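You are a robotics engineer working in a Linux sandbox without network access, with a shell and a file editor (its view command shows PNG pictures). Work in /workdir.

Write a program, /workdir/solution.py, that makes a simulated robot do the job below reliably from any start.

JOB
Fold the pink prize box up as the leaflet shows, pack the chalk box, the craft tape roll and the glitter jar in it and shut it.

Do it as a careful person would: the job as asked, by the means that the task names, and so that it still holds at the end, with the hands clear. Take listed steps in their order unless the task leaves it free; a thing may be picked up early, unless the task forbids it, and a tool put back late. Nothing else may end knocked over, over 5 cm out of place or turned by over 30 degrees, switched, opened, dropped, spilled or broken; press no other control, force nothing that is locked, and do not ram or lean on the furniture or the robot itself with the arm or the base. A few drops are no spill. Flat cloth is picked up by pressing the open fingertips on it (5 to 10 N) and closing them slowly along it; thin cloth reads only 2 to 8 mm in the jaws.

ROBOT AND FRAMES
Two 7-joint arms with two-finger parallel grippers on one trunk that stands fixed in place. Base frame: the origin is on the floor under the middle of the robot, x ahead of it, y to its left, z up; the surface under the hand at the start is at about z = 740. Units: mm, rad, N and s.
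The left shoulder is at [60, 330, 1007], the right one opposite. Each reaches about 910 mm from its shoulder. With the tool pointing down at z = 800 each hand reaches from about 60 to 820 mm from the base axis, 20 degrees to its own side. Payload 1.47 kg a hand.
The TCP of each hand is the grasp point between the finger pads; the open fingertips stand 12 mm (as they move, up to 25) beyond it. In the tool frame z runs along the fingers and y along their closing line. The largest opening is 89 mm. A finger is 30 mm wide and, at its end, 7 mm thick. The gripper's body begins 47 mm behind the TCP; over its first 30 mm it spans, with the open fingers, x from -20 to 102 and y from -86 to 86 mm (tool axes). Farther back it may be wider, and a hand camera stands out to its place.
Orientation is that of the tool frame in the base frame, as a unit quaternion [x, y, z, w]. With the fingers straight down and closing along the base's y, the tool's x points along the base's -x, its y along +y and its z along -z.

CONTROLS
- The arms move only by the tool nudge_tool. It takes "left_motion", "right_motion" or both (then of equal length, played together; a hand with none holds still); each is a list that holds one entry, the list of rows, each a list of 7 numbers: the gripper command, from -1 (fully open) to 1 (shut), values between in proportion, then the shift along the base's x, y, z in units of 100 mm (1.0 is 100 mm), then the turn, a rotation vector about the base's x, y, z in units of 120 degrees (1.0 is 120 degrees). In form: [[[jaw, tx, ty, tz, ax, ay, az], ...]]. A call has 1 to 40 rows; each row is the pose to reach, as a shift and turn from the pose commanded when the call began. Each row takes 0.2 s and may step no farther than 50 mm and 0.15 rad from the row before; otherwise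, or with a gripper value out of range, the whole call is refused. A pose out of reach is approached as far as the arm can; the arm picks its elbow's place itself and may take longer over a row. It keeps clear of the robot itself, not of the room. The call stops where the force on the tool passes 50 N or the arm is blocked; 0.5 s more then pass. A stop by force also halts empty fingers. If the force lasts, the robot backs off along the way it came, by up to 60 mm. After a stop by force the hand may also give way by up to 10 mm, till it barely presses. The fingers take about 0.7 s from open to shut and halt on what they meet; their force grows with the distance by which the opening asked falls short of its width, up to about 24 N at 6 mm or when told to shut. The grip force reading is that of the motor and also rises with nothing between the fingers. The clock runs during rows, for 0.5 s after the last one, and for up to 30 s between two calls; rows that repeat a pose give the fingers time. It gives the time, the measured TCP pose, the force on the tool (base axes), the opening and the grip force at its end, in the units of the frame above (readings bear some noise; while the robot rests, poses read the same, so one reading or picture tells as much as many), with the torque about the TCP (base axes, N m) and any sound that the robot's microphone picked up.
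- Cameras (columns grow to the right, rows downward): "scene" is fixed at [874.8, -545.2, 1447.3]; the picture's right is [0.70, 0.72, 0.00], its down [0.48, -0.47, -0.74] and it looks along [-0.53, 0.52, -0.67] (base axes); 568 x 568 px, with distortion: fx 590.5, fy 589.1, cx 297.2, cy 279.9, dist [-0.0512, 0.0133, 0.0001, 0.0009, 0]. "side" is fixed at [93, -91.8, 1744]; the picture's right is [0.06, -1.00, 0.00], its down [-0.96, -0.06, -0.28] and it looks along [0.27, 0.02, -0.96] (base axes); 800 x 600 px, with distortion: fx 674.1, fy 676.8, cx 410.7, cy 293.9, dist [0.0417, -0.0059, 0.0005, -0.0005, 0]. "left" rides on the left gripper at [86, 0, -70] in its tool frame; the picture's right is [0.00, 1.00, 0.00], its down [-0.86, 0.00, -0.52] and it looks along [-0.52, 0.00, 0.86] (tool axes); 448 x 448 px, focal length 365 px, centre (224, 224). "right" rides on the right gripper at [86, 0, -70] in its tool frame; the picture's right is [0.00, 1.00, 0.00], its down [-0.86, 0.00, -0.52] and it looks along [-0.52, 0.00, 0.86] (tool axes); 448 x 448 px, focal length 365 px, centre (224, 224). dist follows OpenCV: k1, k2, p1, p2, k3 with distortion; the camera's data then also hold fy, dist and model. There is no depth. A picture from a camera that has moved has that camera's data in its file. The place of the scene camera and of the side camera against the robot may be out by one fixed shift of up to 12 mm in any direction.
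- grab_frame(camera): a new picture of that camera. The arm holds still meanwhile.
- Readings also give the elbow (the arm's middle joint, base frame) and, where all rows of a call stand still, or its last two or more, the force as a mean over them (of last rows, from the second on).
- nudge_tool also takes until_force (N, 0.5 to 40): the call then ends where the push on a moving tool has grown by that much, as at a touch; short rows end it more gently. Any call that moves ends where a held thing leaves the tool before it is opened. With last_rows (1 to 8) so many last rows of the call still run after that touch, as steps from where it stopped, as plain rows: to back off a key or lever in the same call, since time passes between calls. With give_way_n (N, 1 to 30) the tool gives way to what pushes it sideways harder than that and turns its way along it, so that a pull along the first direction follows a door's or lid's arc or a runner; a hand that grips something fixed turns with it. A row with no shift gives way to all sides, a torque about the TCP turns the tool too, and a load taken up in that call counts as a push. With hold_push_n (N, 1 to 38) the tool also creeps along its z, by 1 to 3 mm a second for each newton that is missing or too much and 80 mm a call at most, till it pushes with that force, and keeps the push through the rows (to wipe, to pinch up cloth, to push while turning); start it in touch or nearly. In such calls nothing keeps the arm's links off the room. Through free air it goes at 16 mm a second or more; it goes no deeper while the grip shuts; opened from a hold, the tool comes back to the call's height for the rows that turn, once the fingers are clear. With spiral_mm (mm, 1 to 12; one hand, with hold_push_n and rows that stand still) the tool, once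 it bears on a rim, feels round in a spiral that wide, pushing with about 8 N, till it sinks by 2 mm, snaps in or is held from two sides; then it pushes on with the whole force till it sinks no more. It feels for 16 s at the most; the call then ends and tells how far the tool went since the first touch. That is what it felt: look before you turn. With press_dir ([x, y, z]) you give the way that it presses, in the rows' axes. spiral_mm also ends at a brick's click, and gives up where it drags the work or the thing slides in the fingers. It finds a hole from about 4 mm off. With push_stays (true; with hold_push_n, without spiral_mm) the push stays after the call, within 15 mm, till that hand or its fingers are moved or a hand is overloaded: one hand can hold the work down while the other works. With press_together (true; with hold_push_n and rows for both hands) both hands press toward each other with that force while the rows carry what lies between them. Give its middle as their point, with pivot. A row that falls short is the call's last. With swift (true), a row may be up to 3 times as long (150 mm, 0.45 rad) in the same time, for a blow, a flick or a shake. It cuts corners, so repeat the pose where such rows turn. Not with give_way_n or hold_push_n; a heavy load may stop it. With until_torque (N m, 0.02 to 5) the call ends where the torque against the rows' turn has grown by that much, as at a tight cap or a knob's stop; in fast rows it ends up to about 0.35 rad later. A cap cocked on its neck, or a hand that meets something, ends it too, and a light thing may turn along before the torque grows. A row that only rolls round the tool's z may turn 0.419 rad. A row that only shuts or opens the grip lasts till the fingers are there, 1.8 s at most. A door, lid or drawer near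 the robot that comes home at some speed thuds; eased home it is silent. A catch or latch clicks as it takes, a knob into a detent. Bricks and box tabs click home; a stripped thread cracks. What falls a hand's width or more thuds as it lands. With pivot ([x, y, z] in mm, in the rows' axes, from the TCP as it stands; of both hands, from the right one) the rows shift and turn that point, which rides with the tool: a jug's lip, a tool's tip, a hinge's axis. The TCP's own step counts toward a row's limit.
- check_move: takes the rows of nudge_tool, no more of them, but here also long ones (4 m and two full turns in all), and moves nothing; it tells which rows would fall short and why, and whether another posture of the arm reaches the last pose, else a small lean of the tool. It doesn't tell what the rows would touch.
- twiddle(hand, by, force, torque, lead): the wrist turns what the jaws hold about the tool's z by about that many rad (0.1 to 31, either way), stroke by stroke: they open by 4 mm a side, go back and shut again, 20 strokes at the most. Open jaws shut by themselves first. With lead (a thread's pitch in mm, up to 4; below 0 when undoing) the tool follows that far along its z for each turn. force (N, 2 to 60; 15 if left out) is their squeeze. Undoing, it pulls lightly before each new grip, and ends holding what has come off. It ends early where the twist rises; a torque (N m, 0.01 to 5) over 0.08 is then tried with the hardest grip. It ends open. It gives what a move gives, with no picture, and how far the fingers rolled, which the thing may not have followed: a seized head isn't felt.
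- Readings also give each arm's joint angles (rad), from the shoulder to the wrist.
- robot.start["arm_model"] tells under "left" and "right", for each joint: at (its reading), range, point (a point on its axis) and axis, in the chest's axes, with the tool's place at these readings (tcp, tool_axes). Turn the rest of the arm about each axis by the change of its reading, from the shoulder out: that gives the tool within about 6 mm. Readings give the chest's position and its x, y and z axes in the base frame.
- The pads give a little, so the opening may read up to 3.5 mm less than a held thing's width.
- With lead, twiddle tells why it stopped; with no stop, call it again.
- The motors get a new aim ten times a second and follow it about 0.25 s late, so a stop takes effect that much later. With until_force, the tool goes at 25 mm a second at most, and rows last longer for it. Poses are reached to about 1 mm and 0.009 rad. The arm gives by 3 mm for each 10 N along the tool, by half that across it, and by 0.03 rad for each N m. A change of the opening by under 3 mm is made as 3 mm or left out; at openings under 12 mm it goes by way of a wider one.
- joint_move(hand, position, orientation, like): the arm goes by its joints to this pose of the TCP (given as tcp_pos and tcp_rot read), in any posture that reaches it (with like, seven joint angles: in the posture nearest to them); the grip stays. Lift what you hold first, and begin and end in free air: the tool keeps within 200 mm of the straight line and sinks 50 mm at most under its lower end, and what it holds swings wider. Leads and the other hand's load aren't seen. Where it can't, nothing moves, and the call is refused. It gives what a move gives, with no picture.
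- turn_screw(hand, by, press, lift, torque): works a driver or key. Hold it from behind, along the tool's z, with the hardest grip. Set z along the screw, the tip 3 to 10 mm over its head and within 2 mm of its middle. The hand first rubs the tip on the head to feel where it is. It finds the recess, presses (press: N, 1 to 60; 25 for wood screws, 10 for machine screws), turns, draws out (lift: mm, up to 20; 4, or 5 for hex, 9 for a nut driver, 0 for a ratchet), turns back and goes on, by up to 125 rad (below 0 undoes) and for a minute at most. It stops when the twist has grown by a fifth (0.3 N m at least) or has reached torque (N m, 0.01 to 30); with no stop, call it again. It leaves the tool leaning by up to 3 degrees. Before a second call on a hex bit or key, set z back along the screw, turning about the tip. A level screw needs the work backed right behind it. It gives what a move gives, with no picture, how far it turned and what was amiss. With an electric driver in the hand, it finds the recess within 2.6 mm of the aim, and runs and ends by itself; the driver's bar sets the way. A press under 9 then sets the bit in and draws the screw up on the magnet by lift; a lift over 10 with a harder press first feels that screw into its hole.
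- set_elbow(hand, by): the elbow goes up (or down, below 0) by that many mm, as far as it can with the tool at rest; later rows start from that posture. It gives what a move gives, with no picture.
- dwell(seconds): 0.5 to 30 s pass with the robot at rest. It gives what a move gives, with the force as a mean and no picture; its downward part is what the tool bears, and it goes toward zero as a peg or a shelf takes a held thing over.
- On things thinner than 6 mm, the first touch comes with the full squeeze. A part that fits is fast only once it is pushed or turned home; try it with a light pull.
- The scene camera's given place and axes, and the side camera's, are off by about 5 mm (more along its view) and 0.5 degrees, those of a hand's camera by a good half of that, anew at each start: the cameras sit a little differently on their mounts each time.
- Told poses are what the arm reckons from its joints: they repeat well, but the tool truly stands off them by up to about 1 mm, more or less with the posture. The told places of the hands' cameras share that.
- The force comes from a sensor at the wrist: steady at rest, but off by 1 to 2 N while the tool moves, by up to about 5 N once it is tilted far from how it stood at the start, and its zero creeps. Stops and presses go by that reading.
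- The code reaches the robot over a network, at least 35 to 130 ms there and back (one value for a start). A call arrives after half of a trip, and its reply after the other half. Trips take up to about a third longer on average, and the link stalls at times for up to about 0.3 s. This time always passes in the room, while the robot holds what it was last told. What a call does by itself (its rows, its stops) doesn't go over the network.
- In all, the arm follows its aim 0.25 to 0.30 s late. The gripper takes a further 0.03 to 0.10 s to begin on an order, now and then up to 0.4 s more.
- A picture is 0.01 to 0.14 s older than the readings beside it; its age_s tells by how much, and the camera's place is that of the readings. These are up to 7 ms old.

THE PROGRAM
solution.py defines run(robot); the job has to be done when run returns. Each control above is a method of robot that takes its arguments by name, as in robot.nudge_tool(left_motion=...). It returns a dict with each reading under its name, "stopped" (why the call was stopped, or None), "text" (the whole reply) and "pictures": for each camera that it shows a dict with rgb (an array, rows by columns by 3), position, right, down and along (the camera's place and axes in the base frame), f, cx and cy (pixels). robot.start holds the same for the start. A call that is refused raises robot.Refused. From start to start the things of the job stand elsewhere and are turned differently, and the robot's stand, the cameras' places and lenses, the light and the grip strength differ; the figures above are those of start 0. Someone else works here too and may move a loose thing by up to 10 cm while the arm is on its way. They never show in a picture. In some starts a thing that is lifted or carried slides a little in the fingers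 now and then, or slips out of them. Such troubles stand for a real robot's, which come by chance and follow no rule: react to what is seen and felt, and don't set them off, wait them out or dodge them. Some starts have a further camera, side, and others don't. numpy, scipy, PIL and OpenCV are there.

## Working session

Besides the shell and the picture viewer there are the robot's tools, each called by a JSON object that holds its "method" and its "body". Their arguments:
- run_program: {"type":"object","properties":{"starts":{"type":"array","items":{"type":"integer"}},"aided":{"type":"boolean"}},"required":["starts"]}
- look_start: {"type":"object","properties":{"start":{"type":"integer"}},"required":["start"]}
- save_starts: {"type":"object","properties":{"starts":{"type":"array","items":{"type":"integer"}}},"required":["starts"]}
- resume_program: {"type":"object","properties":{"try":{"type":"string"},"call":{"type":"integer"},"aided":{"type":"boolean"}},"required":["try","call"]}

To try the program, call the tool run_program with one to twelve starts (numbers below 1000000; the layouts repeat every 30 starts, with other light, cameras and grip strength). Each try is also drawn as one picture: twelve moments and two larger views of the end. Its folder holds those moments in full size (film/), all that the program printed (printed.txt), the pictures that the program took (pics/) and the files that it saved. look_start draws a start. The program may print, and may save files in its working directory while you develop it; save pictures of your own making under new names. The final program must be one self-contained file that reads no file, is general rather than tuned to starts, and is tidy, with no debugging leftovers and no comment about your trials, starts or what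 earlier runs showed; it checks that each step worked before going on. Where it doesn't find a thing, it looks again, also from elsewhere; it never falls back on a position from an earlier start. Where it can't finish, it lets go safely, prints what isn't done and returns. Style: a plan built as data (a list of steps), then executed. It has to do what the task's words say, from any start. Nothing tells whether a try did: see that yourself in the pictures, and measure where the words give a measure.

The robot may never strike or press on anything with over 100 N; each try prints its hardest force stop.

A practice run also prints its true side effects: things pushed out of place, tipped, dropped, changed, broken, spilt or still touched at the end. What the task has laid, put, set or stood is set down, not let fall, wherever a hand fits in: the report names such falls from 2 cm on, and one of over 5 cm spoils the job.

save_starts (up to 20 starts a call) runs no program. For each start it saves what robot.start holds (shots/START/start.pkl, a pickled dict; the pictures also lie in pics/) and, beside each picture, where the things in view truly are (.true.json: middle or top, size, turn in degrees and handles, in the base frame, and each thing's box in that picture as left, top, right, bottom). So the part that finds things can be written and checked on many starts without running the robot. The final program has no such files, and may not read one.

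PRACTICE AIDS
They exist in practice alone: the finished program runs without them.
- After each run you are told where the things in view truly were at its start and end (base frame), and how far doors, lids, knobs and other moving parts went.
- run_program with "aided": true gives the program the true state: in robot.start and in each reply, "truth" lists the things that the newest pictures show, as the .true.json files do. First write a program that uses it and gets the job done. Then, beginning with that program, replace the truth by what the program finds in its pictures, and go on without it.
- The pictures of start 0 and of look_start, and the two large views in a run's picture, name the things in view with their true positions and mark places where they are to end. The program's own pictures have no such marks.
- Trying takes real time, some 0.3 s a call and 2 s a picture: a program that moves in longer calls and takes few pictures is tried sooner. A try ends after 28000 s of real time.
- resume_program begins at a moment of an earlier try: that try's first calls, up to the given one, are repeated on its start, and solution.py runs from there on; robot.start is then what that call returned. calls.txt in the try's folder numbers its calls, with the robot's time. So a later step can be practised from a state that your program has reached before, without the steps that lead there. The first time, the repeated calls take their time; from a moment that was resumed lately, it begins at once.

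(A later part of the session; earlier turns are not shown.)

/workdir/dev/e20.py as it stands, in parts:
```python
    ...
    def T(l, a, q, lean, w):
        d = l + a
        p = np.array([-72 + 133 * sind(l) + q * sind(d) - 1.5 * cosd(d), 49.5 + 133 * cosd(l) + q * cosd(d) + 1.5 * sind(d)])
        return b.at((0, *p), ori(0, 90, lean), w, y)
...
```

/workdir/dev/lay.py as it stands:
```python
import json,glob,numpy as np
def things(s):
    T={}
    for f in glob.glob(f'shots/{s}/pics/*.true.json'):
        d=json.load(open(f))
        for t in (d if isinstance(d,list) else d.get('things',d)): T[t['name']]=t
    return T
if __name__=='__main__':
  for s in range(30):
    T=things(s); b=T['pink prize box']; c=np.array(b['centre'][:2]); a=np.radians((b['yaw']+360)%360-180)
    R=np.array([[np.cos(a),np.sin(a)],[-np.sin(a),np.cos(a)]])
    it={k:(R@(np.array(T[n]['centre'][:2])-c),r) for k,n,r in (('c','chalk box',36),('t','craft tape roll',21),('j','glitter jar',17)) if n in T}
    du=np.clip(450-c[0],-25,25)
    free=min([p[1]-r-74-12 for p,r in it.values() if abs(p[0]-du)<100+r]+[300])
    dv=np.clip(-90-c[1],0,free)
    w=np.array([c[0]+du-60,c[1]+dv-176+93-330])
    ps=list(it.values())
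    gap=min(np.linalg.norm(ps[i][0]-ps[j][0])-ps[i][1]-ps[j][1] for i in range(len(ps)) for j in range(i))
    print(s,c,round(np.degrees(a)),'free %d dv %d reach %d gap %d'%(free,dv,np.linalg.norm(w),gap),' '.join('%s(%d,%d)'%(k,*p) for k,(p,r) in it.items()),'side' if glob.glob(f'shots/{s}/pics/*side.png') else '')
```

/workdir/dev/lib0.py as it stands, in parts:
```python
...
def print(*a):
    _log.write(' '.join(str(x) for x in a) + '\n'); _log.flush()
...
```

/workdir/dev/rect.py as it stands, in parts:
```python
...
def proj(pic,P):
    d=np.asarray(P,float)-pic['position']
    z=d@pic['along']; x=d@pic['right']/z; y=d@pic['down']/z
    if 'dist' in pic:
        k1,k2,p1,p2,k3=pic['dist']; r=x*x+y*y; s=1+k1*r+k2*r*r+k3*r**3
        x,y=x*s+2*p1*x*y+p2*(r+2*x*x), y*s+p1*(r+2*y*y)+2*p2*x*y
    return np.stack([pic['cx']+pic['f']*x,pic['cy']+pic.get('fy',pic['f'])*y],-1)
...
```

View /workdir/dev/m1.png

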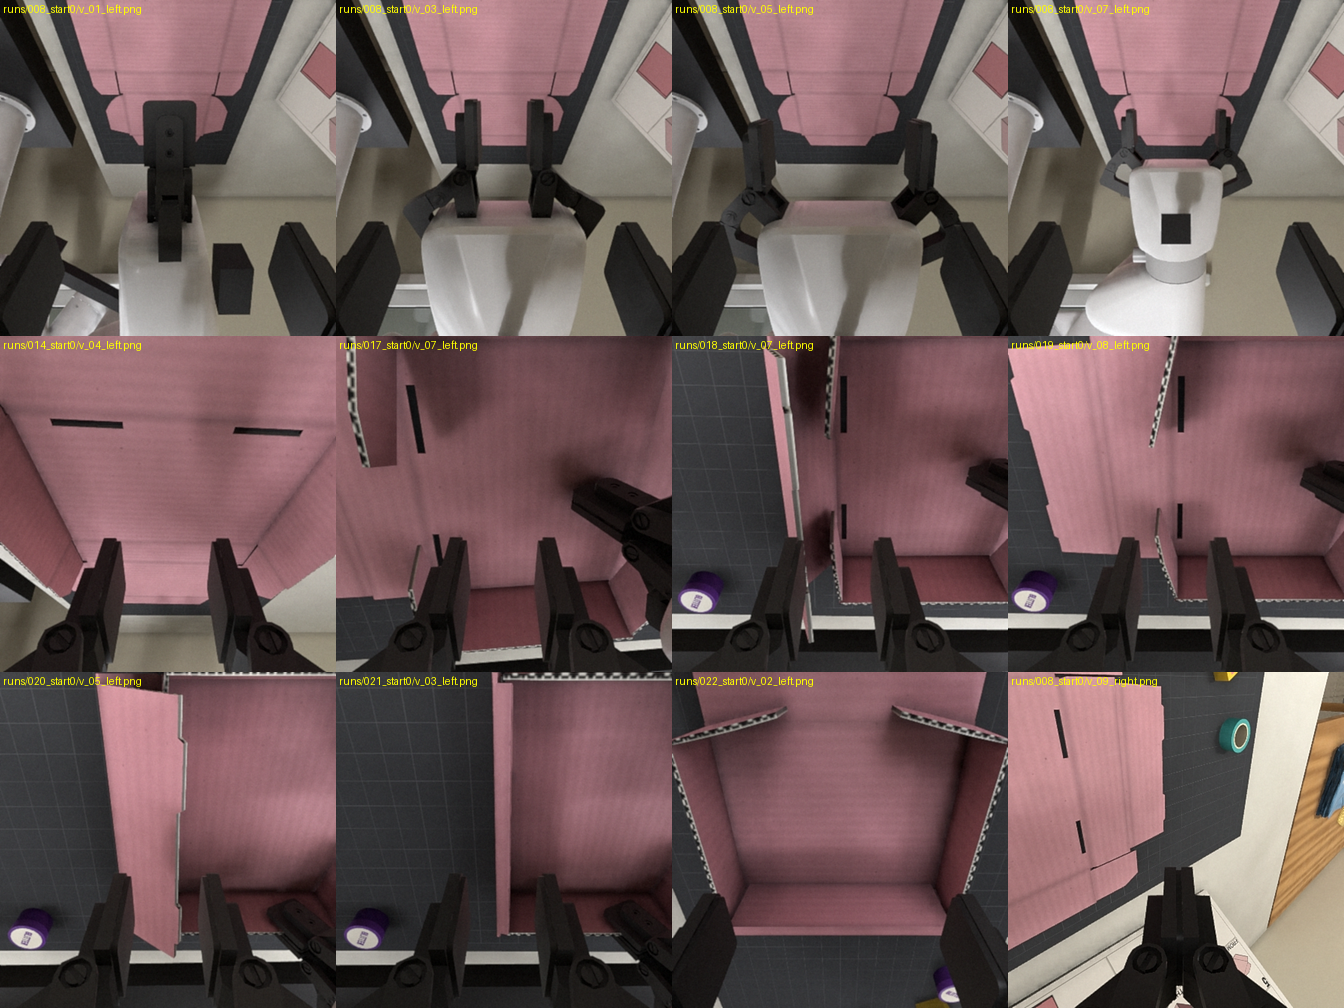

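```bash
mkdir -p /workdir/dev/src; cd /workdir
cat > dev/src/1_model.py <<'E'
"""Fold the pink prize box, pack the chalk box, the tape roll and the glitter jar, and shut it.

Lengths are in mm and angles in degrees. Most places are given in the box frame: its origin is under
the middle of the box's floor, u runs across the blank away from the robot, v runs from the lid toward
the front wall and h is the height over the board. Azimuths turn from u toward v.
"""
from collections import namedtuple

import cv2
import numpy as np
from scipy.spatial.transform import Rotation

NEAR, FAR = -1, 1
BACK, FRONT = -1, 1
TABLE_Z = 740.0
BOARD = 8.0
CARD = 3.0


class Trouble(Exception):
    """An attempt at a step cannot go on."""


def sind(angle):
    return np.sin(np.radians(angle))


def cosd(angle):
    return np.cos(np.radians(angle))


def heading(azimuth):
    return np.array([cosd(azimuth), sind(azimuth), 0.0])


def wrap(angle, period=360):
    return (angle + period / 2) % period - period / 2


def turn_matrix(axis, angle):
    x, y, z = axis
    cross = np.array([[0, -z, y], [z, 0, -x], [-y, x, 0]])
    return np.eye(3) + sind(angle) * cross + (1 - cosd(angle)) * cross @ cross


# ---------------------------------------------------------------------------------------------------
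# The blank: convex panels as they lie flat, each hinged to its parent.

Panel = namedtuple('Panel', 'parent hinge outward outline')


def side_name(side):
    return 'near side' if side == NEAR else 'far side'


def ear_name(side, end):
    return f"{'near' if side == NEAR else 'far'} {'back' if end == BACK else 'front'} ear"


def wing_name(side):
    return 'near wing' if side == NEAR else 'far wing'


def blank_panels():
    def strip(v0, v1, half0, half1):
        return [(-half0, v0), (half0, v0), (half1, v1), (-half1, v1)]

    panels = {
        'floor': Panel(None, (0, -72), 90, strip(-72, 72, 86.5, 86.5)),
        'front': Panel('floor', (0, 72), 90, strip(72, 120, 86.2, 86.2)),
        'rim': Panel('front', (0, 120), 90, strip(120, 126, 82.6, 82.6)),
        'inner': Panel('rim', (0, 126), 90, strip(126, 171.3, 82.6, 80)),
        'back': Panel(None, (0, -72), -90, strip(-72, -120, 86.2, 86.2)),
        'lid': Panel('back', (0, -120), -90, strip(-120, -252.5, 82, 82)),
        'flap': Panel('lid', (0, -252.5), -90, strip(-252.5, -290.5, 76.5, 65)),
    }
    ear = [(88.2, 68.5), (131.4, 68.5), (131.4, 108.8), (121.4, 126.8), (88.2, 126.8)]
    wall = [(86.5, -68), (133.4, -68), (133.4, 68), (86.5, 68)]
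    wing = [(81.5, -125), (91.5, -128), (101.5, -138), (111.5, -153), (120.5, -168), (120.5, -229), (81.5, -243)]
    for side in (NEAR, FAR):
        outward = 90 - 90 * side
        panels[side_name(side)] = Panel('floor', (side * 86.5, 0), outward, [(side * u, v) for u, v in wall])
        panels[wing_name(side)] = Panel('lid', (side * 81.5, 0), outward, [(side * u, v) for u, v in wing])
        for end in (BACK, FRONT):
            panels[ear_name(side, end)] = Panel(side_name(side), (0, end * 68.5), end * 90,
                                                [(side * u, end * v) for u, v in ear])
    return panels


PANELS = blank_panels()
PLACE = ('x', 'y', 'z', 'yaw')


def panel_frames(state):
    """Turn and shift that carry each flat panel to where it is; state holds PLACE and the fold angles."""
    frames = {None: (turn_matrix((0, 0, 1), state['yaw']), np.array([state['x'], state['y'], state['z']]))}
    for name, panel in PANELS.items():
        fold = turn_matrix(heading(panel.outward - 90), state[name])
        hinge = np.array([*panel.hinge, CARD / 2])
        turn, shift = frames[panel.parent]
        frames[name] = turn @ fold, shift + turn @ (hinge - fold @ hinge)
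    return frames


def carried_by(name):
    """The panel and all that hang on it."""
    return [name] + [n for child, panel in PANELS.items() if panel.parent == name for n in carried_by(child)]


CLEAR, PINK, CUT, HIDDEN = range(4)
MOST_FACES = 9
Shape = namedtuple('Shape', 'normals offsets kinds points tangents')


def panel_shape(name):
    """The faces of a flat panel, and points with their tangents along its cut and creased edges."""
    panel = PANELS[name]
    creases = [panel] + [p for p in PANELS.values() if p.parent == name]
    outline = np.array([(*corner, 0.0) for corner in panel.outline])
    faces = [((0, 0, 1), CARD, PINK), ((0, 0, -1), 0, PINK)]
    points, tangents = [], []
    for a, b in zip(outline, np.roll(outline, -1, axis=0)):
        length = np.linalg.norm(b - a)
        tangent = (b - a) / length
        normal = np.cross(tangent, (0, 0, 1))
        normal *= np.sign(normal @ (a - outline.mean(axis=0)))
        creased = any(abs((np.array([a, b]) - (*p.hinge, 0)) @ heading(p.outward)).max() < 1 for p in creases)
        grown = CARD / 2 if creased else 0
        faces.append((normal, normal @ a + grown, PINK if creased else CUT))
        count = max(1, int(length // 6))
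        for share in (np.arange(count) + 0.5) / count:
            for height in (0, CARD):
                points.append(a + share * (b - a) + grown * normal + (0, 0, height))
                tangents.append(tangent)
    faces += [faces[0]] * (MOST_FACES - len(faces))
    return Shape(*(np.array(column) for column in (*zip(*faces), points, tangents)))


SHAPES = {name: panel_shape(name) for name in PANELS}


def hand_solids(position, turn, width):
    """Roomy boxes round the fingers, body and camera of a hand, as (normals, offsets, kinds)."""
    half = width / 2
    boxes = [((-19, half - 3, -35), (19, half + 17, 29)), ((-19, -half - 17, -35), (19, 3 - half, 29)),
             ((-16, -half - 45, -65), (16, half + 45, -15)), ((-42, -58, -300), (42, 58, -44)),
             ((66, -20, -100), (106, 20, -50)), ((-60, -20, -120), (0, 20, -68))]
    normals = np.vstack([turn.T, -turn.T, [turn[:, 0]] * (MOST_FACES - 6)])
    return [(normals, np.r_[high, np.negative(low), [high[0]] * (MOST_FACES - 6)] + normals @ position,
             np.full(MOST_FACES, HIDDEN)) for low, high in boxes]


def cast(solids, origin, rays):
    """What each ray meets first among convex solids, and how far off."""
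    kind, reach = np.full(len(rays), CLEAR), np.full(len(rays), np.inf)
    for normals, offsets, kinds in solids:
        slope = rays @ normals.T
        slope[slope == 0] = 1e-12
        crossing = (offsets - normals @ origin) / slope
        entering = np.where(slope < 0, crossing, -np.inf)
        enter, leave = entering.max(axis=1), np.where(slope > 0, crossing, np.inf).min(axis=1)
        hit = (enter > 0) & (enter < leave) & (enter < reach)
        kind[hit], reach[hit] = kinds[entering[hit].argmax(axis=1)], enter[hit]
    return kind, reach


E
cat > dev/src/2_vision.py <<'E'
# ---------------------------------------------------------------------------------------------------
# Seeing the blank: the model's edges between pink and anything else are fitted to the pictures.

Edges = namedtuple('Edges', 'panel points normals')


def white_gains(rgb):
    """Channel gains that make the bulk of what is not pink grey."""
    colour = cv2.GaussianBlur(rgb.astype(np.float32), (0, 0), 2)[::4, ::4].reshape(-1, 3)
    colour = colour[(colour.min(axis=1) > 20) & (colour.max(axis=1) < 245)]
    tint = np.log(colour[:, [0, 2]] / colour[:, [1]])
    tint = tint[abs(tint @ (1, 0.7)) < 0.2]
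    red, blue = np.exp(-np.median(tint, axis=0)) if len(tint) > 100 else (1, 1)
    return np.array([red, 1, blue], np.float32)


def sample(image, pixels):
    """Values of an image at pixel places of any shape; NaN off the picture."""
    x, y = pixels[..., 0] - 0.5, pixels[..., 1] - 0.5
    inside = (x >= 0) & (y >= 0) & (x < image.shape[1] - 1) & (y < image.shape[0] - 1)
    x, y = np.where(inside, x, 0), np.where(inside, y, 0)
    i, j = y.astype(int), x.astype(int)
    upper = image[i, j] + (x - j) * (image[i, j + 1] - image[i, j])
    lower = image[i + 1, j] + (x - j) * (image[i + 1, j + 1] - image[i + 1, j])
    return np.where(inside, upper + (y - i) * (lower - upper), np.nan)


class View:
    """A picture with its camera. The mount error is a shift and a turn in the camera's own axes."""

    def __init__(self, camera, picture, gains, mount, hands):
        self.camera, self.hands = camera, hands
        self.told_position = np.array(picture['position'], float)
        self.told_axes = Rotation.from_matrix([picture['right'], picture['down'], picture['along']]).as_matrix()
        self.focal = np.array([picture['f'], picture.get('fy', picture['f'])])
        self.centre = np.array([picture['cx'], picture['cy']])
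        self.bulge = picture.get('dist', (0, 0))[:2]
        self.size = np.array(picture['rgb'].shape[1::-1])
        self.colour = cv2.GaussianBlur(picture['rgb'].astype(np.float32) * gains, (0, 0), 0.7)
        red, green, blue = self.colour.transpose(2, 0, 1)
        self.pinkness = red - green + 0.7 * (blue - green)
        share = self.pinkness / (self.colour.mean(axis=2) + 25)
        self.pink = np.clip((share - 0.05) / 0.12, 0, 1) * (blue - red < 0.3 * green)
        self.aim(mount)

    def aim(self, mount):
        self.position = self.told_position + mount[:3] @ self.told_axes
        self.axes = Rotation.from_rotvec(mount[3:], degrees=True).as_matrix() @ self.told_axes

    def project(self, points):
        local = (points - self.position) @ self.axes.T
        flat = local[..., :2] / np.maximum(local[..., 2:], 1e-3)
        square = np.minimum((flat ** 2).sum(axis=-1, keepdims=True), 2)
        return self.centre + self.focal * flat * (1 + self.bulge[0] * square + self.bulge[1] * square ** 2)

    def rays(self, pixels):
        flat = (pixels - self.centre) / self.focal
        square = np.minimum((flat ** 2).sum(axis=-1, keepdims=True), 2)
        flat = flat / (1 + self.bulge[0] * square + self.bulge[1] * square ** 2)
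        rays = np.concatenate([flat, np.ones_like(square)], axis=-1) @ self.axes
        return rays / np.linalg.norm(rays, axis=-1, keepdims=True)

    def on_plane(self, pixels, z):
        rays = self.rays(np.asarray(pixels, float))
        return self.position + rays * (z - self.position[2]) / np.minimum(rays[..., 2:], -1e-3)


NAMES = list(PANELS)


def placed(edges, frames):
    turns, shifts = (np.array([frames[name][k] for name in NAMES])[edges.panel] for k in (0, 1))
    return np.einsum('nij,nj->ni', turns, edges.points) + shifts


def expected_edges(view, state, names=NAMES, margin=-5):
    """Where pink should end in this view; the normals point out of the pink, in the picture."""
    frames = panel_frames(state)
    solids = list(view.hands)
    for name, shape in SHAPES.items():
        normals = shape.normals @ frames[name][0].T
        solids.append((normals, shape.offsets + normals @ frames[name][1], shape.kinds))
    panel = np.concatenate([np.full(len(SHAPES[name].points), NAMES.index(name)) for name in names])
    points = np.vstack([SHAPES[name].points for name in names])
    tangents = np.vstack([SHAPES[name].tangents for name in names])
    world = placed(Edges(panel, points, None), frames)
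    pixels = view.project(world)
    along = view.project(placed(Edges(panel, points + tangents, None), frames)) - pixels
    keep = ((pixels > -margin) & (pixels < view.size + margin)).all(axis=1) & (np.hypot(*along.T) > 0.2)
    panel, points, world, pixels, along = (a[keep] for a in (panel, points, world, pixels, along))
    normals = along[:, ::-1] * (1, -1) / np.hypot(*along.T)[:, None]
    probes = pixels + np.array([-2.2, -0.3, 0.3, 2.2])[:, None, None] * normals
    kind, reach = (a.reshape(4, -1) for a in cast(solids, view.position, view.rays(probes).reshape(-1, 3)))
    pink = kind == PINK
    keep = (pink[0] == pink[1]) & (pink[1] != pink[2]) & (pink[2] == pink[3]) & (kind != HIDDEN).all(axis=0)
    keep &= abs(reach[1:3].min(axis=0) - np.linalg.norm(world - view.position, axis=1)) < 5
    return Edges(panel[keep], points[keep], (normals * np.where(pink[1], 1, -1)[:, None])[keep])


def match_edges(view, pixels, normals, span):
    """Distance along each normal to the likeliest place where pink ends; NaN where there is none."""
    steps = np.arange(-span - 2, span + 2.1, 0.5)
    places = pixels[:, None] + steps[:, None] * normals[:, None]
    level, pink = sample(view.pinkness, places), sample(view.pink, places)
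    drop = np.nan_to_num(level[:, 2:-6] - level[:, 6:-2])
    real = (level[:, 8:] < 0.6 * level[:, :-8]) & (pink[:, :-8] > 0.4)
    real[:, 1:-1] &= (drop[:, 1:-1] >= drop[:, :-2]) & (drop[:, 1:-1] >= drop[:, 2:])
    real[:, [0, -1]] = False
    merit = np.where(real, drop, 0) * np.exp(-(steps[4:-4] / span) ** 2)
    best, rows = np.clip(merit.argmax(axis=1), 1, merit.shape[1] - 2), np.arange(len(pixels))
    before, peak, after = (drop[rows, best + k] for k in (-1, 0, 1))
    fine = 0.25 * (after - before) / np.maximum(2 * peak - before - after, 1e-6)
    return np.where(merit[rows, best] > 0, steps[4:-4][best] + fine, np.nan)


def support(view, state, names=NAMES, slack=2.0):
    """How many of the expected edge points are seen, and how many are expected."""
    edges = expected_edges(view, state, names)
    offsets = match_edges(view, view.project(placed(edges, panel_frames(state))), edges.normals, slack + 1)
    return float(np.nansum(np.exp(-(offsets / slack) ** 4))), len(offsets)


def agreement(views, state, names=NAMES):
    seen, expected = np.sum([support(view, state, names) for view in views], axis=0)
    return seen / max(expected, 6)


def refine(views, state, spread, spans, mounts=None):
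    """Fit the entries of state named in spread (their prior spreads), and the cameras' mounts if given."""
    keys, cameras = list(spread), list(mounts or {})
    prior = np.array([state[key] for key in keys] + [0.0] * 6 * len(cameras))
    scale = np.array([spread[key] for key in keys] + [3, 3, 3, 0.4, 0.4, 0.4] * len(cameras))
    values = np.concatenate([prior[:len(keys)], *(mounts[camera] for camera in cameras)])

    def unpack(vector):
        for k, camera in enumerate(cameras):
            mounts[camera] = vector[len(keys) + 6 * k:][:6].copy()
        for view in views:
            if view.camera in cameras:
                view.aim(mounts[view.camera])
        return {**state, **dict(zip(keys, vector))}

    def across(vector):
        frames = panel_frames(unpack(vector))
        return np.concatenate([(view.project(placed(e, frames)) * e.normals).sum(axis=1)
                               for view, e in zip(views, edges)])

    for span in spans:
        now = unpack(values)
        edges = [expected_edges(view, now) for view in views]
        miss = np.concatenate([match_edges(view, view.project(placed(e, panel_frames(now))), e.normals, span)
                               for view, e in zip(views, edges)])
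        found = np.isfinite(miss)
        start = across(values)
        slopes = np.array([across(values + 0.01 * unit) - start for unit in np.eye(len(values))]).T[found] / 0.01
        step = np.zeros(len(values))
        for tolerance in span * np.array([2, 1, 0.5, 0.35, 0.25, 0.25]):
            weight = 1 / (1 + ((miss[found] - slopes @ step) / tolerance) ** 2) ** 2 / (1 + span / 2)
            step = np.linalg.solve((slopes.T * weight) @ slopes + np.diag(scale ** -2.0),
                                   (slopes.T * weight) @ miss[found] + (prior - values) / scale ** 2)
        values = values + step
    return unpack(values)


def sweep_angle(views, state, name, low, high):
    """The fold angle of one panel that the pictures bear out best."""
    family = carried_by(name)
    angles = np.arange(low, high + 1, 1.0 if name in ('back', 'lid', 'floor') else 2.5)
    merits = []
    for angle in angles:
        seen, expected = np.sum([support(view, {**state, name: angle}, family, 3.0) for view in views], axis=0)
        merits.append(seen - 0.35 * expected)
    return float(angles[np.argmax(merits)])


def search(views, state, reach, turns, pitch):
    """Try the blank, folded as it is, on a grid of places round where it was; give the best."""
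    shifts = np.arange(-reach, reach + 1, pitch)
    grid = np.array([(x, y, 0) for x in shifts for y in shifts], float)
    centre = np.array([state['x'], state['y'], state['z']])
    merit = np.zeros((len(turns), len(grid)))
    for view in views:
        distance = np.linalg.norm(centre - view.position)
        edges = expected_edges(view, state, margin=int(reach * view.focal[0] / distance))
        edges = Edges(*(column[::1 + len(edges.panel) // 200] for column in edges))
        gap = 1.5 + 0.7 * pitch * view.focal[0] / distance
        pink = cv2.GaussianBlur(view.pink, (0, 0), gap / 2)
        for k, turn in enumerate(turns):
            pixels = view.project(placed(edges, panel_frames({**state, 'yaw': state['yaw'] + turn})) + grid[:, None])
            inner, outer = (sample(pink, pixels + sign * gap * edges.normals) for sign in (-1, 1))
            merit[k] += np.nansum(inner - outer - 0.15, axis=1)
    k, cell = np.unravel_index(merit.argmax(), merit.shape)
    return {**state, 'x': state['x'] + grid[cell, 0], 'y': state['y'] + grid[cell, 1], 'yaw': state['yaw'] + turns[k]}


E
cat > dev/tk.py <<'E'
import sys,pickle,glob,time,numpy as np,cv2
sys.path.insert(0,'/workdir/dev')
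exec(open('/workdir/dev/src/1_model.py').read()+open('/workdir/dev/src/2_vision.py').read())
exec(open('/workdir/dev/src/truth.py').read())
def mkview(cam,pic,res,gains=None,mount=np.zeros(6)):
    hands=[s for h in ('left','right') for s in hand_solids(np.array(res[h+'_tcp_pos']),Rotation.from_quat(res[h+'_tcp_rot']).as_matrix(),res[h+'_gripper_width'])]
    v=View(cam,pic,white_gains(pic['rgb']) if gains is None else gains,mount,hands); v.rgb=pic['rgb']; return v
def draw(view,state,k=1.5):
    im=cv2.resize(np.ascontiguousarray(view.rgb[:,:,::-1]),None,fx=k,fy=k,interpolation=cv2.INTER_CUBIC)
    e=expected_edges(view,state); p=view.project(placed(e,panel_frames(state))); m=match_edges(view,p,e.normals,3)
    for q,n,d in zip(p,e.normals,m):
        cv2.circle(im,tuple(((q*k-0.5)*16).astype(int)),24,(0,255,0) if abs(d)<2 else (0,0,255),-1,cv2.LINE_AA,4)
    return im
def tile(ims,cols,out='/workdir/dev/m1.png'):
    ims=list(ims)
    while len(ims)%cols: ims.append(ims[0]*0)
    cv2.imwrite(out,np.vstack([np.hstack(ims[i:i+cols]) for i in range(0,len(ims),cols)]))
E
cat > dev/src/truth.py <<'E'
TRUE_NAMES = {'back wall': 'back', 'left back ear': 'far back ear', 'right back ear': 'near back ear', 'left side': 'far side', 'right side': 'near side', 'lid': 'lid', 'left lid wing': 'far wing', 'right lid wing': 'near wing', 'front wall': 'front', 'lid flap': 'flap', 'wall top': 'rim', 'inner wall': 'inner', 'left front ear': 'far front ear', 'right front ear': 'near front ear'}
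SHORT = {'back': 'B', 'far back ear': 'bF', 'near back ear': 'bN', 'far side': 'SF', 'near side': 'SN', 'lid': 'lid', 'far wing': 'wF', 'near wing': 'wN', 'front': 'F', 'flap': 'flap', 'rim': 'T', 'inner': 'I', 'far front ear': 'fF', 'near front ear': 'fN', 'floor': 'rock'}


def true_state(truth, old=None):
    """Dev only: the state from the practice aid."""
    state = dict(old or {n: 0.0 for n in PANELS})
    by = {t['name'].replace('pink prize box ', ''): t for t in truth}
    box = by.get('pink prize box')
    if box: state['floor'] = float(box['tilt'])
    for k, n in TRUE_NAMES.items():
        if k in by: state[n] = by[k]['now'] - (state['floor'] if n == 'back' else 0)
    if not box: return state
    state['z'] = 748.0
    rock = state['floor']
    if rock > 25 or 'yaw' not in state or True:
        state['yaw'] = wrap(box['yaw'] - 180)
    mids = {'left side': (86.5, 0), 'right side': (-86.5, 0), 'front wall': (0, 72), 'back wall': (0, -72), 'lid': (0, -120), 'lid flap': (0, -252.5), 'wall top': (0, 120), 'inner wall': (0, 126), 'left lid wing': (81.5, -186.3), 'right lid wing': (-81.5, -186.3)}
    frames = panel_frames({**state, 'x': 0, 'y': 0, 'yaw': 0})
    A, Bm = [frames['floor'][0] @ (0, 0, 1.5) + frames['floor'][1]], [box['centre']]
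    for k, p in mids.items():
        if k in by and 'wing' not in k:
            t, s = frames[TRUE_NAMES[k]]; A.append(t @ (*p, 1.5) + s); Bm.append(by[k]['pivot'])
    A, Bm = np.array(A)[:, :2], np.array(Bm)[:, :2]
    a, b = A - A.mean(0), Bm - Bm.mean(0)
    w = 100.0 ** 2
    state['yaw'] = np.degrees(np.arctan2((a[:, 0] * b[:, 1] - a[:, 1] * b[:, 0]).sum() + w * sind(state['yaw']), (a * b).sum() + w * cosd(state['yaw'])))
    state['x'], state['y'] = Bm.mean(0) - turn_matrix((0, 0, 1), state['yaw'])[:2, :2] @ A.mean(0)
    return state


E
cat > /tmp/t1.py <<'E'
exec(open('/workdir/dev/tk.py').read())
from lay import things
for s in range(30):
    d=pickle.load(open(f'shots/{s}/start.pkl','rb')); T=true_state(list(things(s).values()))
    t0=time.time()
    views=[mkview(c,p,d) for c,p in d['pictures'].items()]
    st={**{n:0. for n in PANELS},'x':450.,'y':-100.,'z':748.,'yaw':0.}
    st=search(views,st,300,np.arange(-24,25,6),12); a=dict(st)
    hv=[v for v in views if v.camera in('left','right')]
    st=refine(hv,st,{'x':20,'y':20,'yaw':5},(16,10,6,3))
    print(s,'%.1f s'%(time.time()-t0),[round(a[k]-T[k]) for k in('x','y','yaw')],[round(float(st[k]-T[k]),1) for k in('x','y','yaw')],round(agreement(hv,st),2))
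E
python3 /tmp/t1.py
```

```text
0 2.5 s [0, 0, 1] [-0.5, 2.2, 0.4] 0.75
1 2.3 s [-1, 6, -2] [-2.0, 1.3, 0.2] 0.83
2 2.5 s [-6, 0, 0] [-0.3, 1.2, -0.2] 0.79
3 2.5 s [4, 7, 0] [1.6, 3.4, 0.2] 0.71
4 2.4 s [3, -1, -1] [-3.1, -0.3, -0.1] 0.73
5 2.8 s [-4, -1, 0] [-2.4, -1.2, -0.3] 0.82
6 2.4 s [4, 5, 0] [3.0, 0.3, -0.0] 0.68
7 2.9 s [2, -7, 0] [3.4, -4.8, -0.9] 0.39
8 2.6 s [-1, -3, 0] [1.8, 6.5, -0.9] 0.56
9 2.1 s [-1, 0, 1] [-0.9, 2.6, 0.5] 0.74
10 2.3 s [6, 1, -2] [-1.9, -1.3, 0.3] 0.66
11 2.3 s [7, -1, 1] [0.2, 0.3, 0.4] 0.82
12 2.4 s [6, 8, 0] [3.6, 2.1, 0.1] 0.7
13 2.7 s [-2, 6, 1] [-1.6, 2.0, 0.4] 0.61
14 2.9 s [5, 1, 0] [1.9, -2.2, -0.8] 0.44
15 1.9 s [-2, 5, 0] [0.1, 5.7, -0.1] 0.72
16 2.1 s [4, 7, 0] [0.2, 3.0, 0.3] 0.71
17 2.1 s [3, -5, 0] [3.5, -1.2, 0.1] 0.89
18 2.5 s [-1, -8, 1] [2.9, -0.2, -0.3] 0.64
19 2.2 s [4, 7, 0] [2.2, 0.5, -0.1] 0.71
20 2.3 s [4, 3, 0] [3.0, 1.6, -0.0] 0.72
21 2.2 s [2, -5, 0] [-1.3, 2.1, 0.2] 0.59
22 2.7 s [2, -5, 0] [-1.6, 0.1, 0.2] 0.78
23 2.2 s [1, -7, -1] [3.4, -2.4, -0.1] 0.61
24 2.8 s [-10, -5, 0] [-4.2, -1.2, 0.4] 0.57
25 2.8 s [4, 3, 0] [5.1, 0.1, 0.3] 0.66
26 2.2 s [0, 8, 0] [4.4, -3.1, 0.2] 0.79
27 2.5 s [0, -3, -1] [-2.1, -6.0, -0.1] 0.64
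28 2.6 s [-3, 1, 2] [5.3, 0.1, 0.4] 0.58
29 2.7 s [9, 5, -1] [3.0, 2.3, 0.0] 0.78
```

```bash
cd /workdir; cat > /tmp/t2.py <<'E'
exec(open('/workdir/dev/tk.py').read())
ims=[]
d0=pickle.load(open('shots/0/start.pkl','rb'))
G={c:white_gains(d0['pictures'][c]['rgb']) for c in ('left','right')}
for f in sorted(glob.glob('runs/0[12]*/v_*left.pkl'))+['runs/008_start0/v_09_right.pkl']:
    d=pickle.load(open(f,'rb')); cam='left' if 'left' in f else 'right'
    res=d['res']; T=true_state(res['truth']); T=true_state(d['truth'],T)
    v=mkview(cam,d['pic'],res,G[cam]); t0=time.time()
    st=refine([v],T,{'x':10,'y':10,'yaw':2,**{n:2 for n in PANELS if T[n]>5}},(10,6,3,3))
    t1=time.time()
    print(f,'%.1f'%(t1-t0),[round(float(st[k]-T[k]),1) for k in('x','y','yaw')],round(agreement([v],st),2),' '.join('%s %d/%d/%d'%(SHORT[n],T[n],st[n],sweep_angle([v],st,n,0,130)) for n in PANELS if T[n]>5),'%.1f'%(time.time()-t1))
    ims.append(draw(v,st,1))
tile(ims,3)
E
python3 /tmp/t2.py
```

```text
runs/014_start0/v_04_left.pkl 0.1 [-4.0, -6.0, 0.1] 0.73 SN 75/75/75 SF 66/66/62 0.4
runs/017_start0/v_07_left.pkl 0.1 [-2.6, 1.7, 0.4] 0.88 SN 80/80/95 bN 74/74/0 fN 84/84/82 SF 69/68/67 bF 75/75/0 fF 84/84/85 0.8
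runs/018_start0/v_07_left.pkl 0.1 [-2.0, 1.4, -0.4] 0.87 F 52/52/52 T 28/28/27 I 27/27/27 SN 80/78/77 bN 74/74/0 fN 84/84/85 SF 69/68/65 bF 75/75/0 fF 84/83/92 1.6
runs/019_start0/v_08_left.pkl 0.1 [-2.4, 2.3, -0.9] 0.72 SN 84/83/82 bN 77/77/0 fN 76/77/77 SF 84/84/87 bF 77/77/0 fF 75/76/77 0.8
runs/020_start0/v_05_left.pkl 0.1 [-5.7, 1.3, -0.1] 0.51 F 51/52/52 T 56/56/105 I 33/33/32 SN 90/90/5 bN 77/77/0 fN 87/87/97 SF 87/87/80 bF 77/77/0 fF 85/85/77 1.7
runs/021_start0/v_03_left.pkl 0.1 [-0.5, 0.9, -0.2] 0.91 F 89/89/90 T 76/76/0 I 102/102/115 SN 90/90/7 bN 77/77/0 fN 89/89/80 SF 90/91/92 bF 77/77/0 fF 89/89/75 1.6
runs/022_start0/v_02_left.pkl 0.1 [-0.3, 2.3, -0.2] 0.86 F 89/91/92 T 93/93/45 I 85/85/10 SN 90/89/90 bN 77/77/77 fN 89/89/72 SF 90/89/90 bF 77/77/77 fF 89/89/72 1.7Traceback (most recent call last):
  File "/tmp/t2.py", line 8, in <module>
    v=mkview(cam,d['pic'],res,G[cam]); t0=time.time()
  File "<string>", line 6, in mkview
KeyError: 'left_tcp_pos'
```

View /workdir/dev/m1.png

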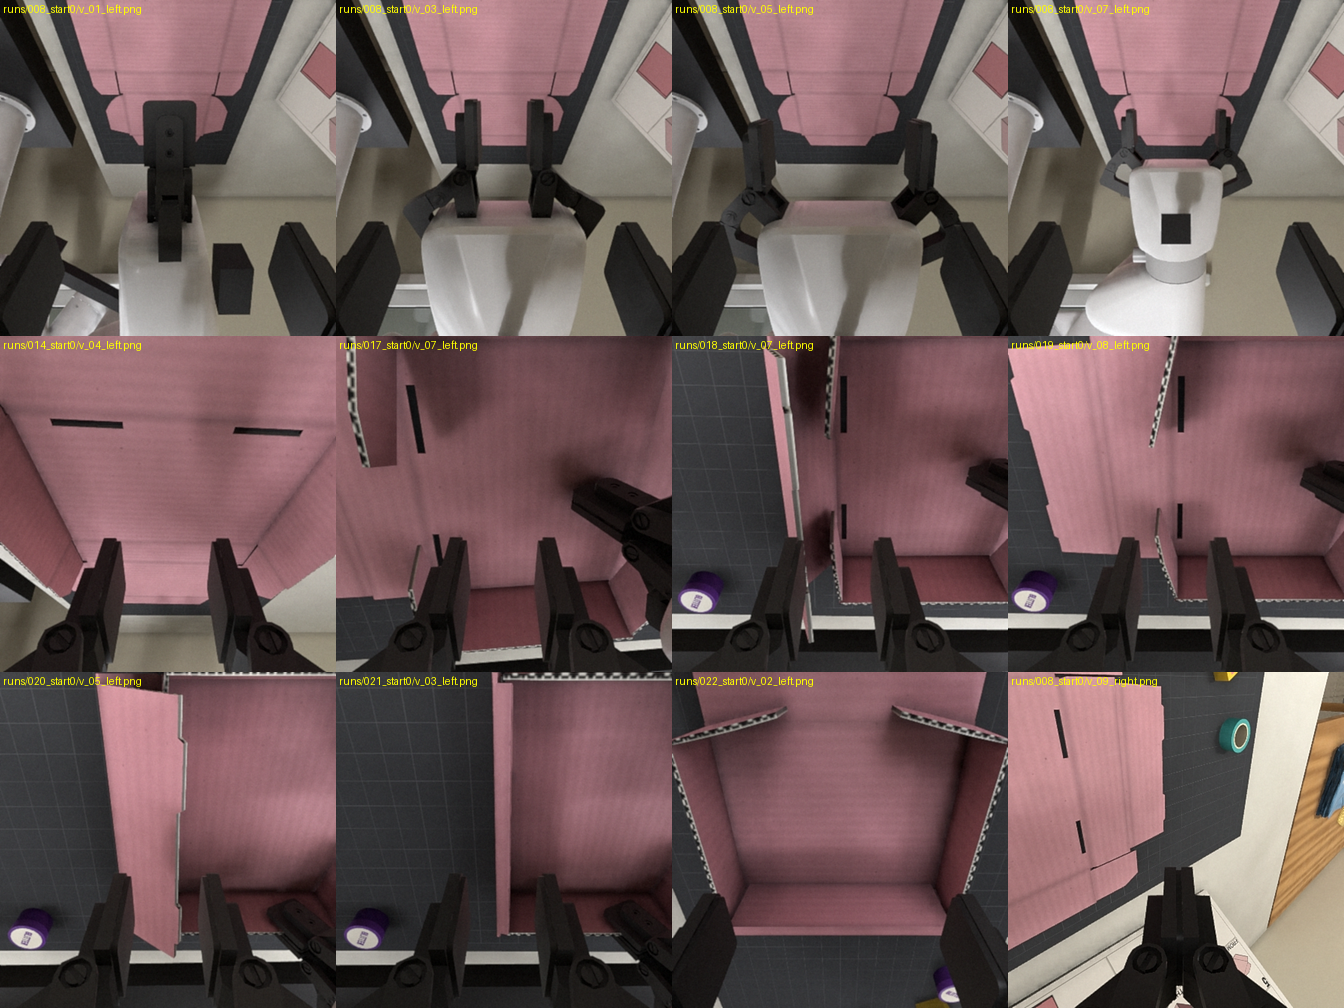

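```bash
cd /workdir; sed -i "s/+\['runs\/008_start0\/v_09_right.pkl'\]//; s/tile(ims,3)/tile(ims[1:],3)/" /tmp/t2.py; python3 /tmp/t2.py >/dev/null; cut -c1-170 runs/024_start0/log.txt | head -34
```

```text
#1 snap 01 scene F=89 I=85 SL=90 SR=90 T=94 bL=78 bR=77 fL=90 fR=90 ~box=413,-154,750,y179,t0
#3 pinch l (-0.3,69.0,22.4) e0.6 F(-0.2,-0.0,0.4) w10 | F=90 I=87
#5 ear r (57.8,-43.2,13.2) e1.2 F(-1.6,0.3,-0.4) w0 | bL=151 ~box=414,-154,750,y179,t0
#7 back r (35.5,-129.8,75.0) e0.7 F(-0.2,0.2,-0.3) w0 | bL=90 ~box=413,-154,750,y179,t0
#9 ear r (-58.5,-43.3,13.7) e0.6 F(0.4,0.1,0.1) w0 | bR=153
#11 back r (-36.7,-130.0,74.8) e0.9 F(-0.7,-0.2,-0.2) w0 | bR=91
#13 drag l (0.0,108.9,23.4) e0.4 F(0.5,-0.3,-0.1) w10 | ~box=414,-114,750,y179,t0
#14 tilt l (0.4,74.1,22.4) e0.5 F(0.1,-0.3,0.1) w10 | ~box=414,-112,764,y179,t12
#15 under r (0.1,-271.3,10.3) e0.6 F(-0.5,-0.1,-0.8) w50 | lid=-3 ~box=415,-112,764,y179,t11
#16 level l (0.4,69.4,22.6) e0.8 F(0.4,0.0,0.1) w10 | flap=1 lid=8 ~box=414,-114,751,y179,t1
#16 level r (-0.5,-245.1,60.9) e1.2 F(-0.9,-0.0,-0.5) w50 | 
#17 (20, 30) r (-0.1,-238.4,95.9) e0.8 F(-0.7,-0.6,-1.8) w50 | F=91 flap=2 lid=13 ~box=414,-114,752,y179,t2
#18 (40, 50) r (-0.8,-195.5,147.1) e1.5 F(-0.9,-0.2,-1.3) w50 | 
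#19 (60, 70) r (-0.6,-138.3,181.1) e1.0 F(-0.4,-0.8,-1.0) w50 | F=90 ~box=414,-114,752,y179,t1
#20 (80, 90) r (-0.1,-72.6,192.8) e1.1 F(-0.6,-0.9,-0.9) w50 | B=80 lid=11 ~box=414,-114,751,y179,t1
#21 (95,) r (-0.5,-55.5,193.0) e1.3 F(-0.4,-0.5,-0.8) w50 | B=86
#22 (100,) r (-0.6,-39.8,190.8) e0.7 F(-0.8,-0.8,-0.9) w50 | B=91
#24 snap 02 scene B=91 F=90 I=87 SL=90 SR=90 T=94 fL=90 fR=90 flap=2 lid=11 ~box=414,-114,751,y179,t1
#25 back r (-0.2,-241.9,90.4) e0.3 F(-0.8,0.1,-0.6) w50 | flap=1 lid=0 ~box=414,-114,750,y179,t0
#26 out r (-0.8,-319.0,131.3) e1.2 F(-0.5,0.1,-1.1) w50 | 
#27 let go l (-0.2,69.5,110.1) e0.7 F(0.0,-0.5,-0.2) w36 | F=89 T=92 lid=-1 ~box=414,-114,749,y179,t0
#28 snap 03 scene F=89 I=87 SL=90 SR=90 T=92 bR=91 fL=90 fR=90 flap=1 lid=-1 ~box=414,-114,749,y179,t0
#30 lay l (0.0,-157.4,22.0) e0.3 F(0.1,-0.1,0.2) w0 | B=39 bR=90 lid=0 ~box=414,-130,794,y179,t39
#33 hold l (2.1,-162.3,6.5) e2.6 F(-6.4,10.7,27.3) w0 | ~box=414,-131,795,y179,t39
#34 snap 04 scene B=39 SL=90 SR=90 T=92 bL=90 bR=90 flap=1 ~box=414,-131,795,y179,t39
[411.0, -301.0, 749.0] {'name': 'pink prize box', 'centre': [414.0, -131.0, 795.0], 'size': [173.0, 143.0, 3.0], 'yaw': 179.0, 'tilt': 39, 'foot_top_z': [748.0, 841.0]}
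#39 edge r (-119.5,-207.3,-0.4) e2.8 F(-11.9,0.4,6.7) w46 | 
#40 pry r (-109.1,-208.6,24.4) e1.6 F(-11.3,-3.2,3.4) w46 | wR=39 ~box=415,-132,795,y179,t39
#42 under r (-121.3,-207.1,2.6) e1.1 F(-0.0,0.2,-0.4) w30 | wR=17
#43 edge r (-115.9,-206.6,1.1) e6.2 F(-6.5,0.5,1.3) w32 | wR=15
#44 pry2 r (-107.5,-206.9,17.3) e1.8 F(-6.2,-0.5,-0.3) w31 | wR=42 ~box=415,-133,795,y179,t39
#45 in r (-91.7,-206.6,26.5) e1.6 F(-4.6,0.0,1.4) w31 | wR=70 ~box=416,-133,795,y179,t39
#46 135 r (-59.8,-207.8,24.9) e2.4 F(-3.4,0.0,1.7) w24 | wR=128
#47 158 r (-51.9,-207.7,16.0) e3.3 F(-2.1,0.2,2.7) w24 | wR=152
```

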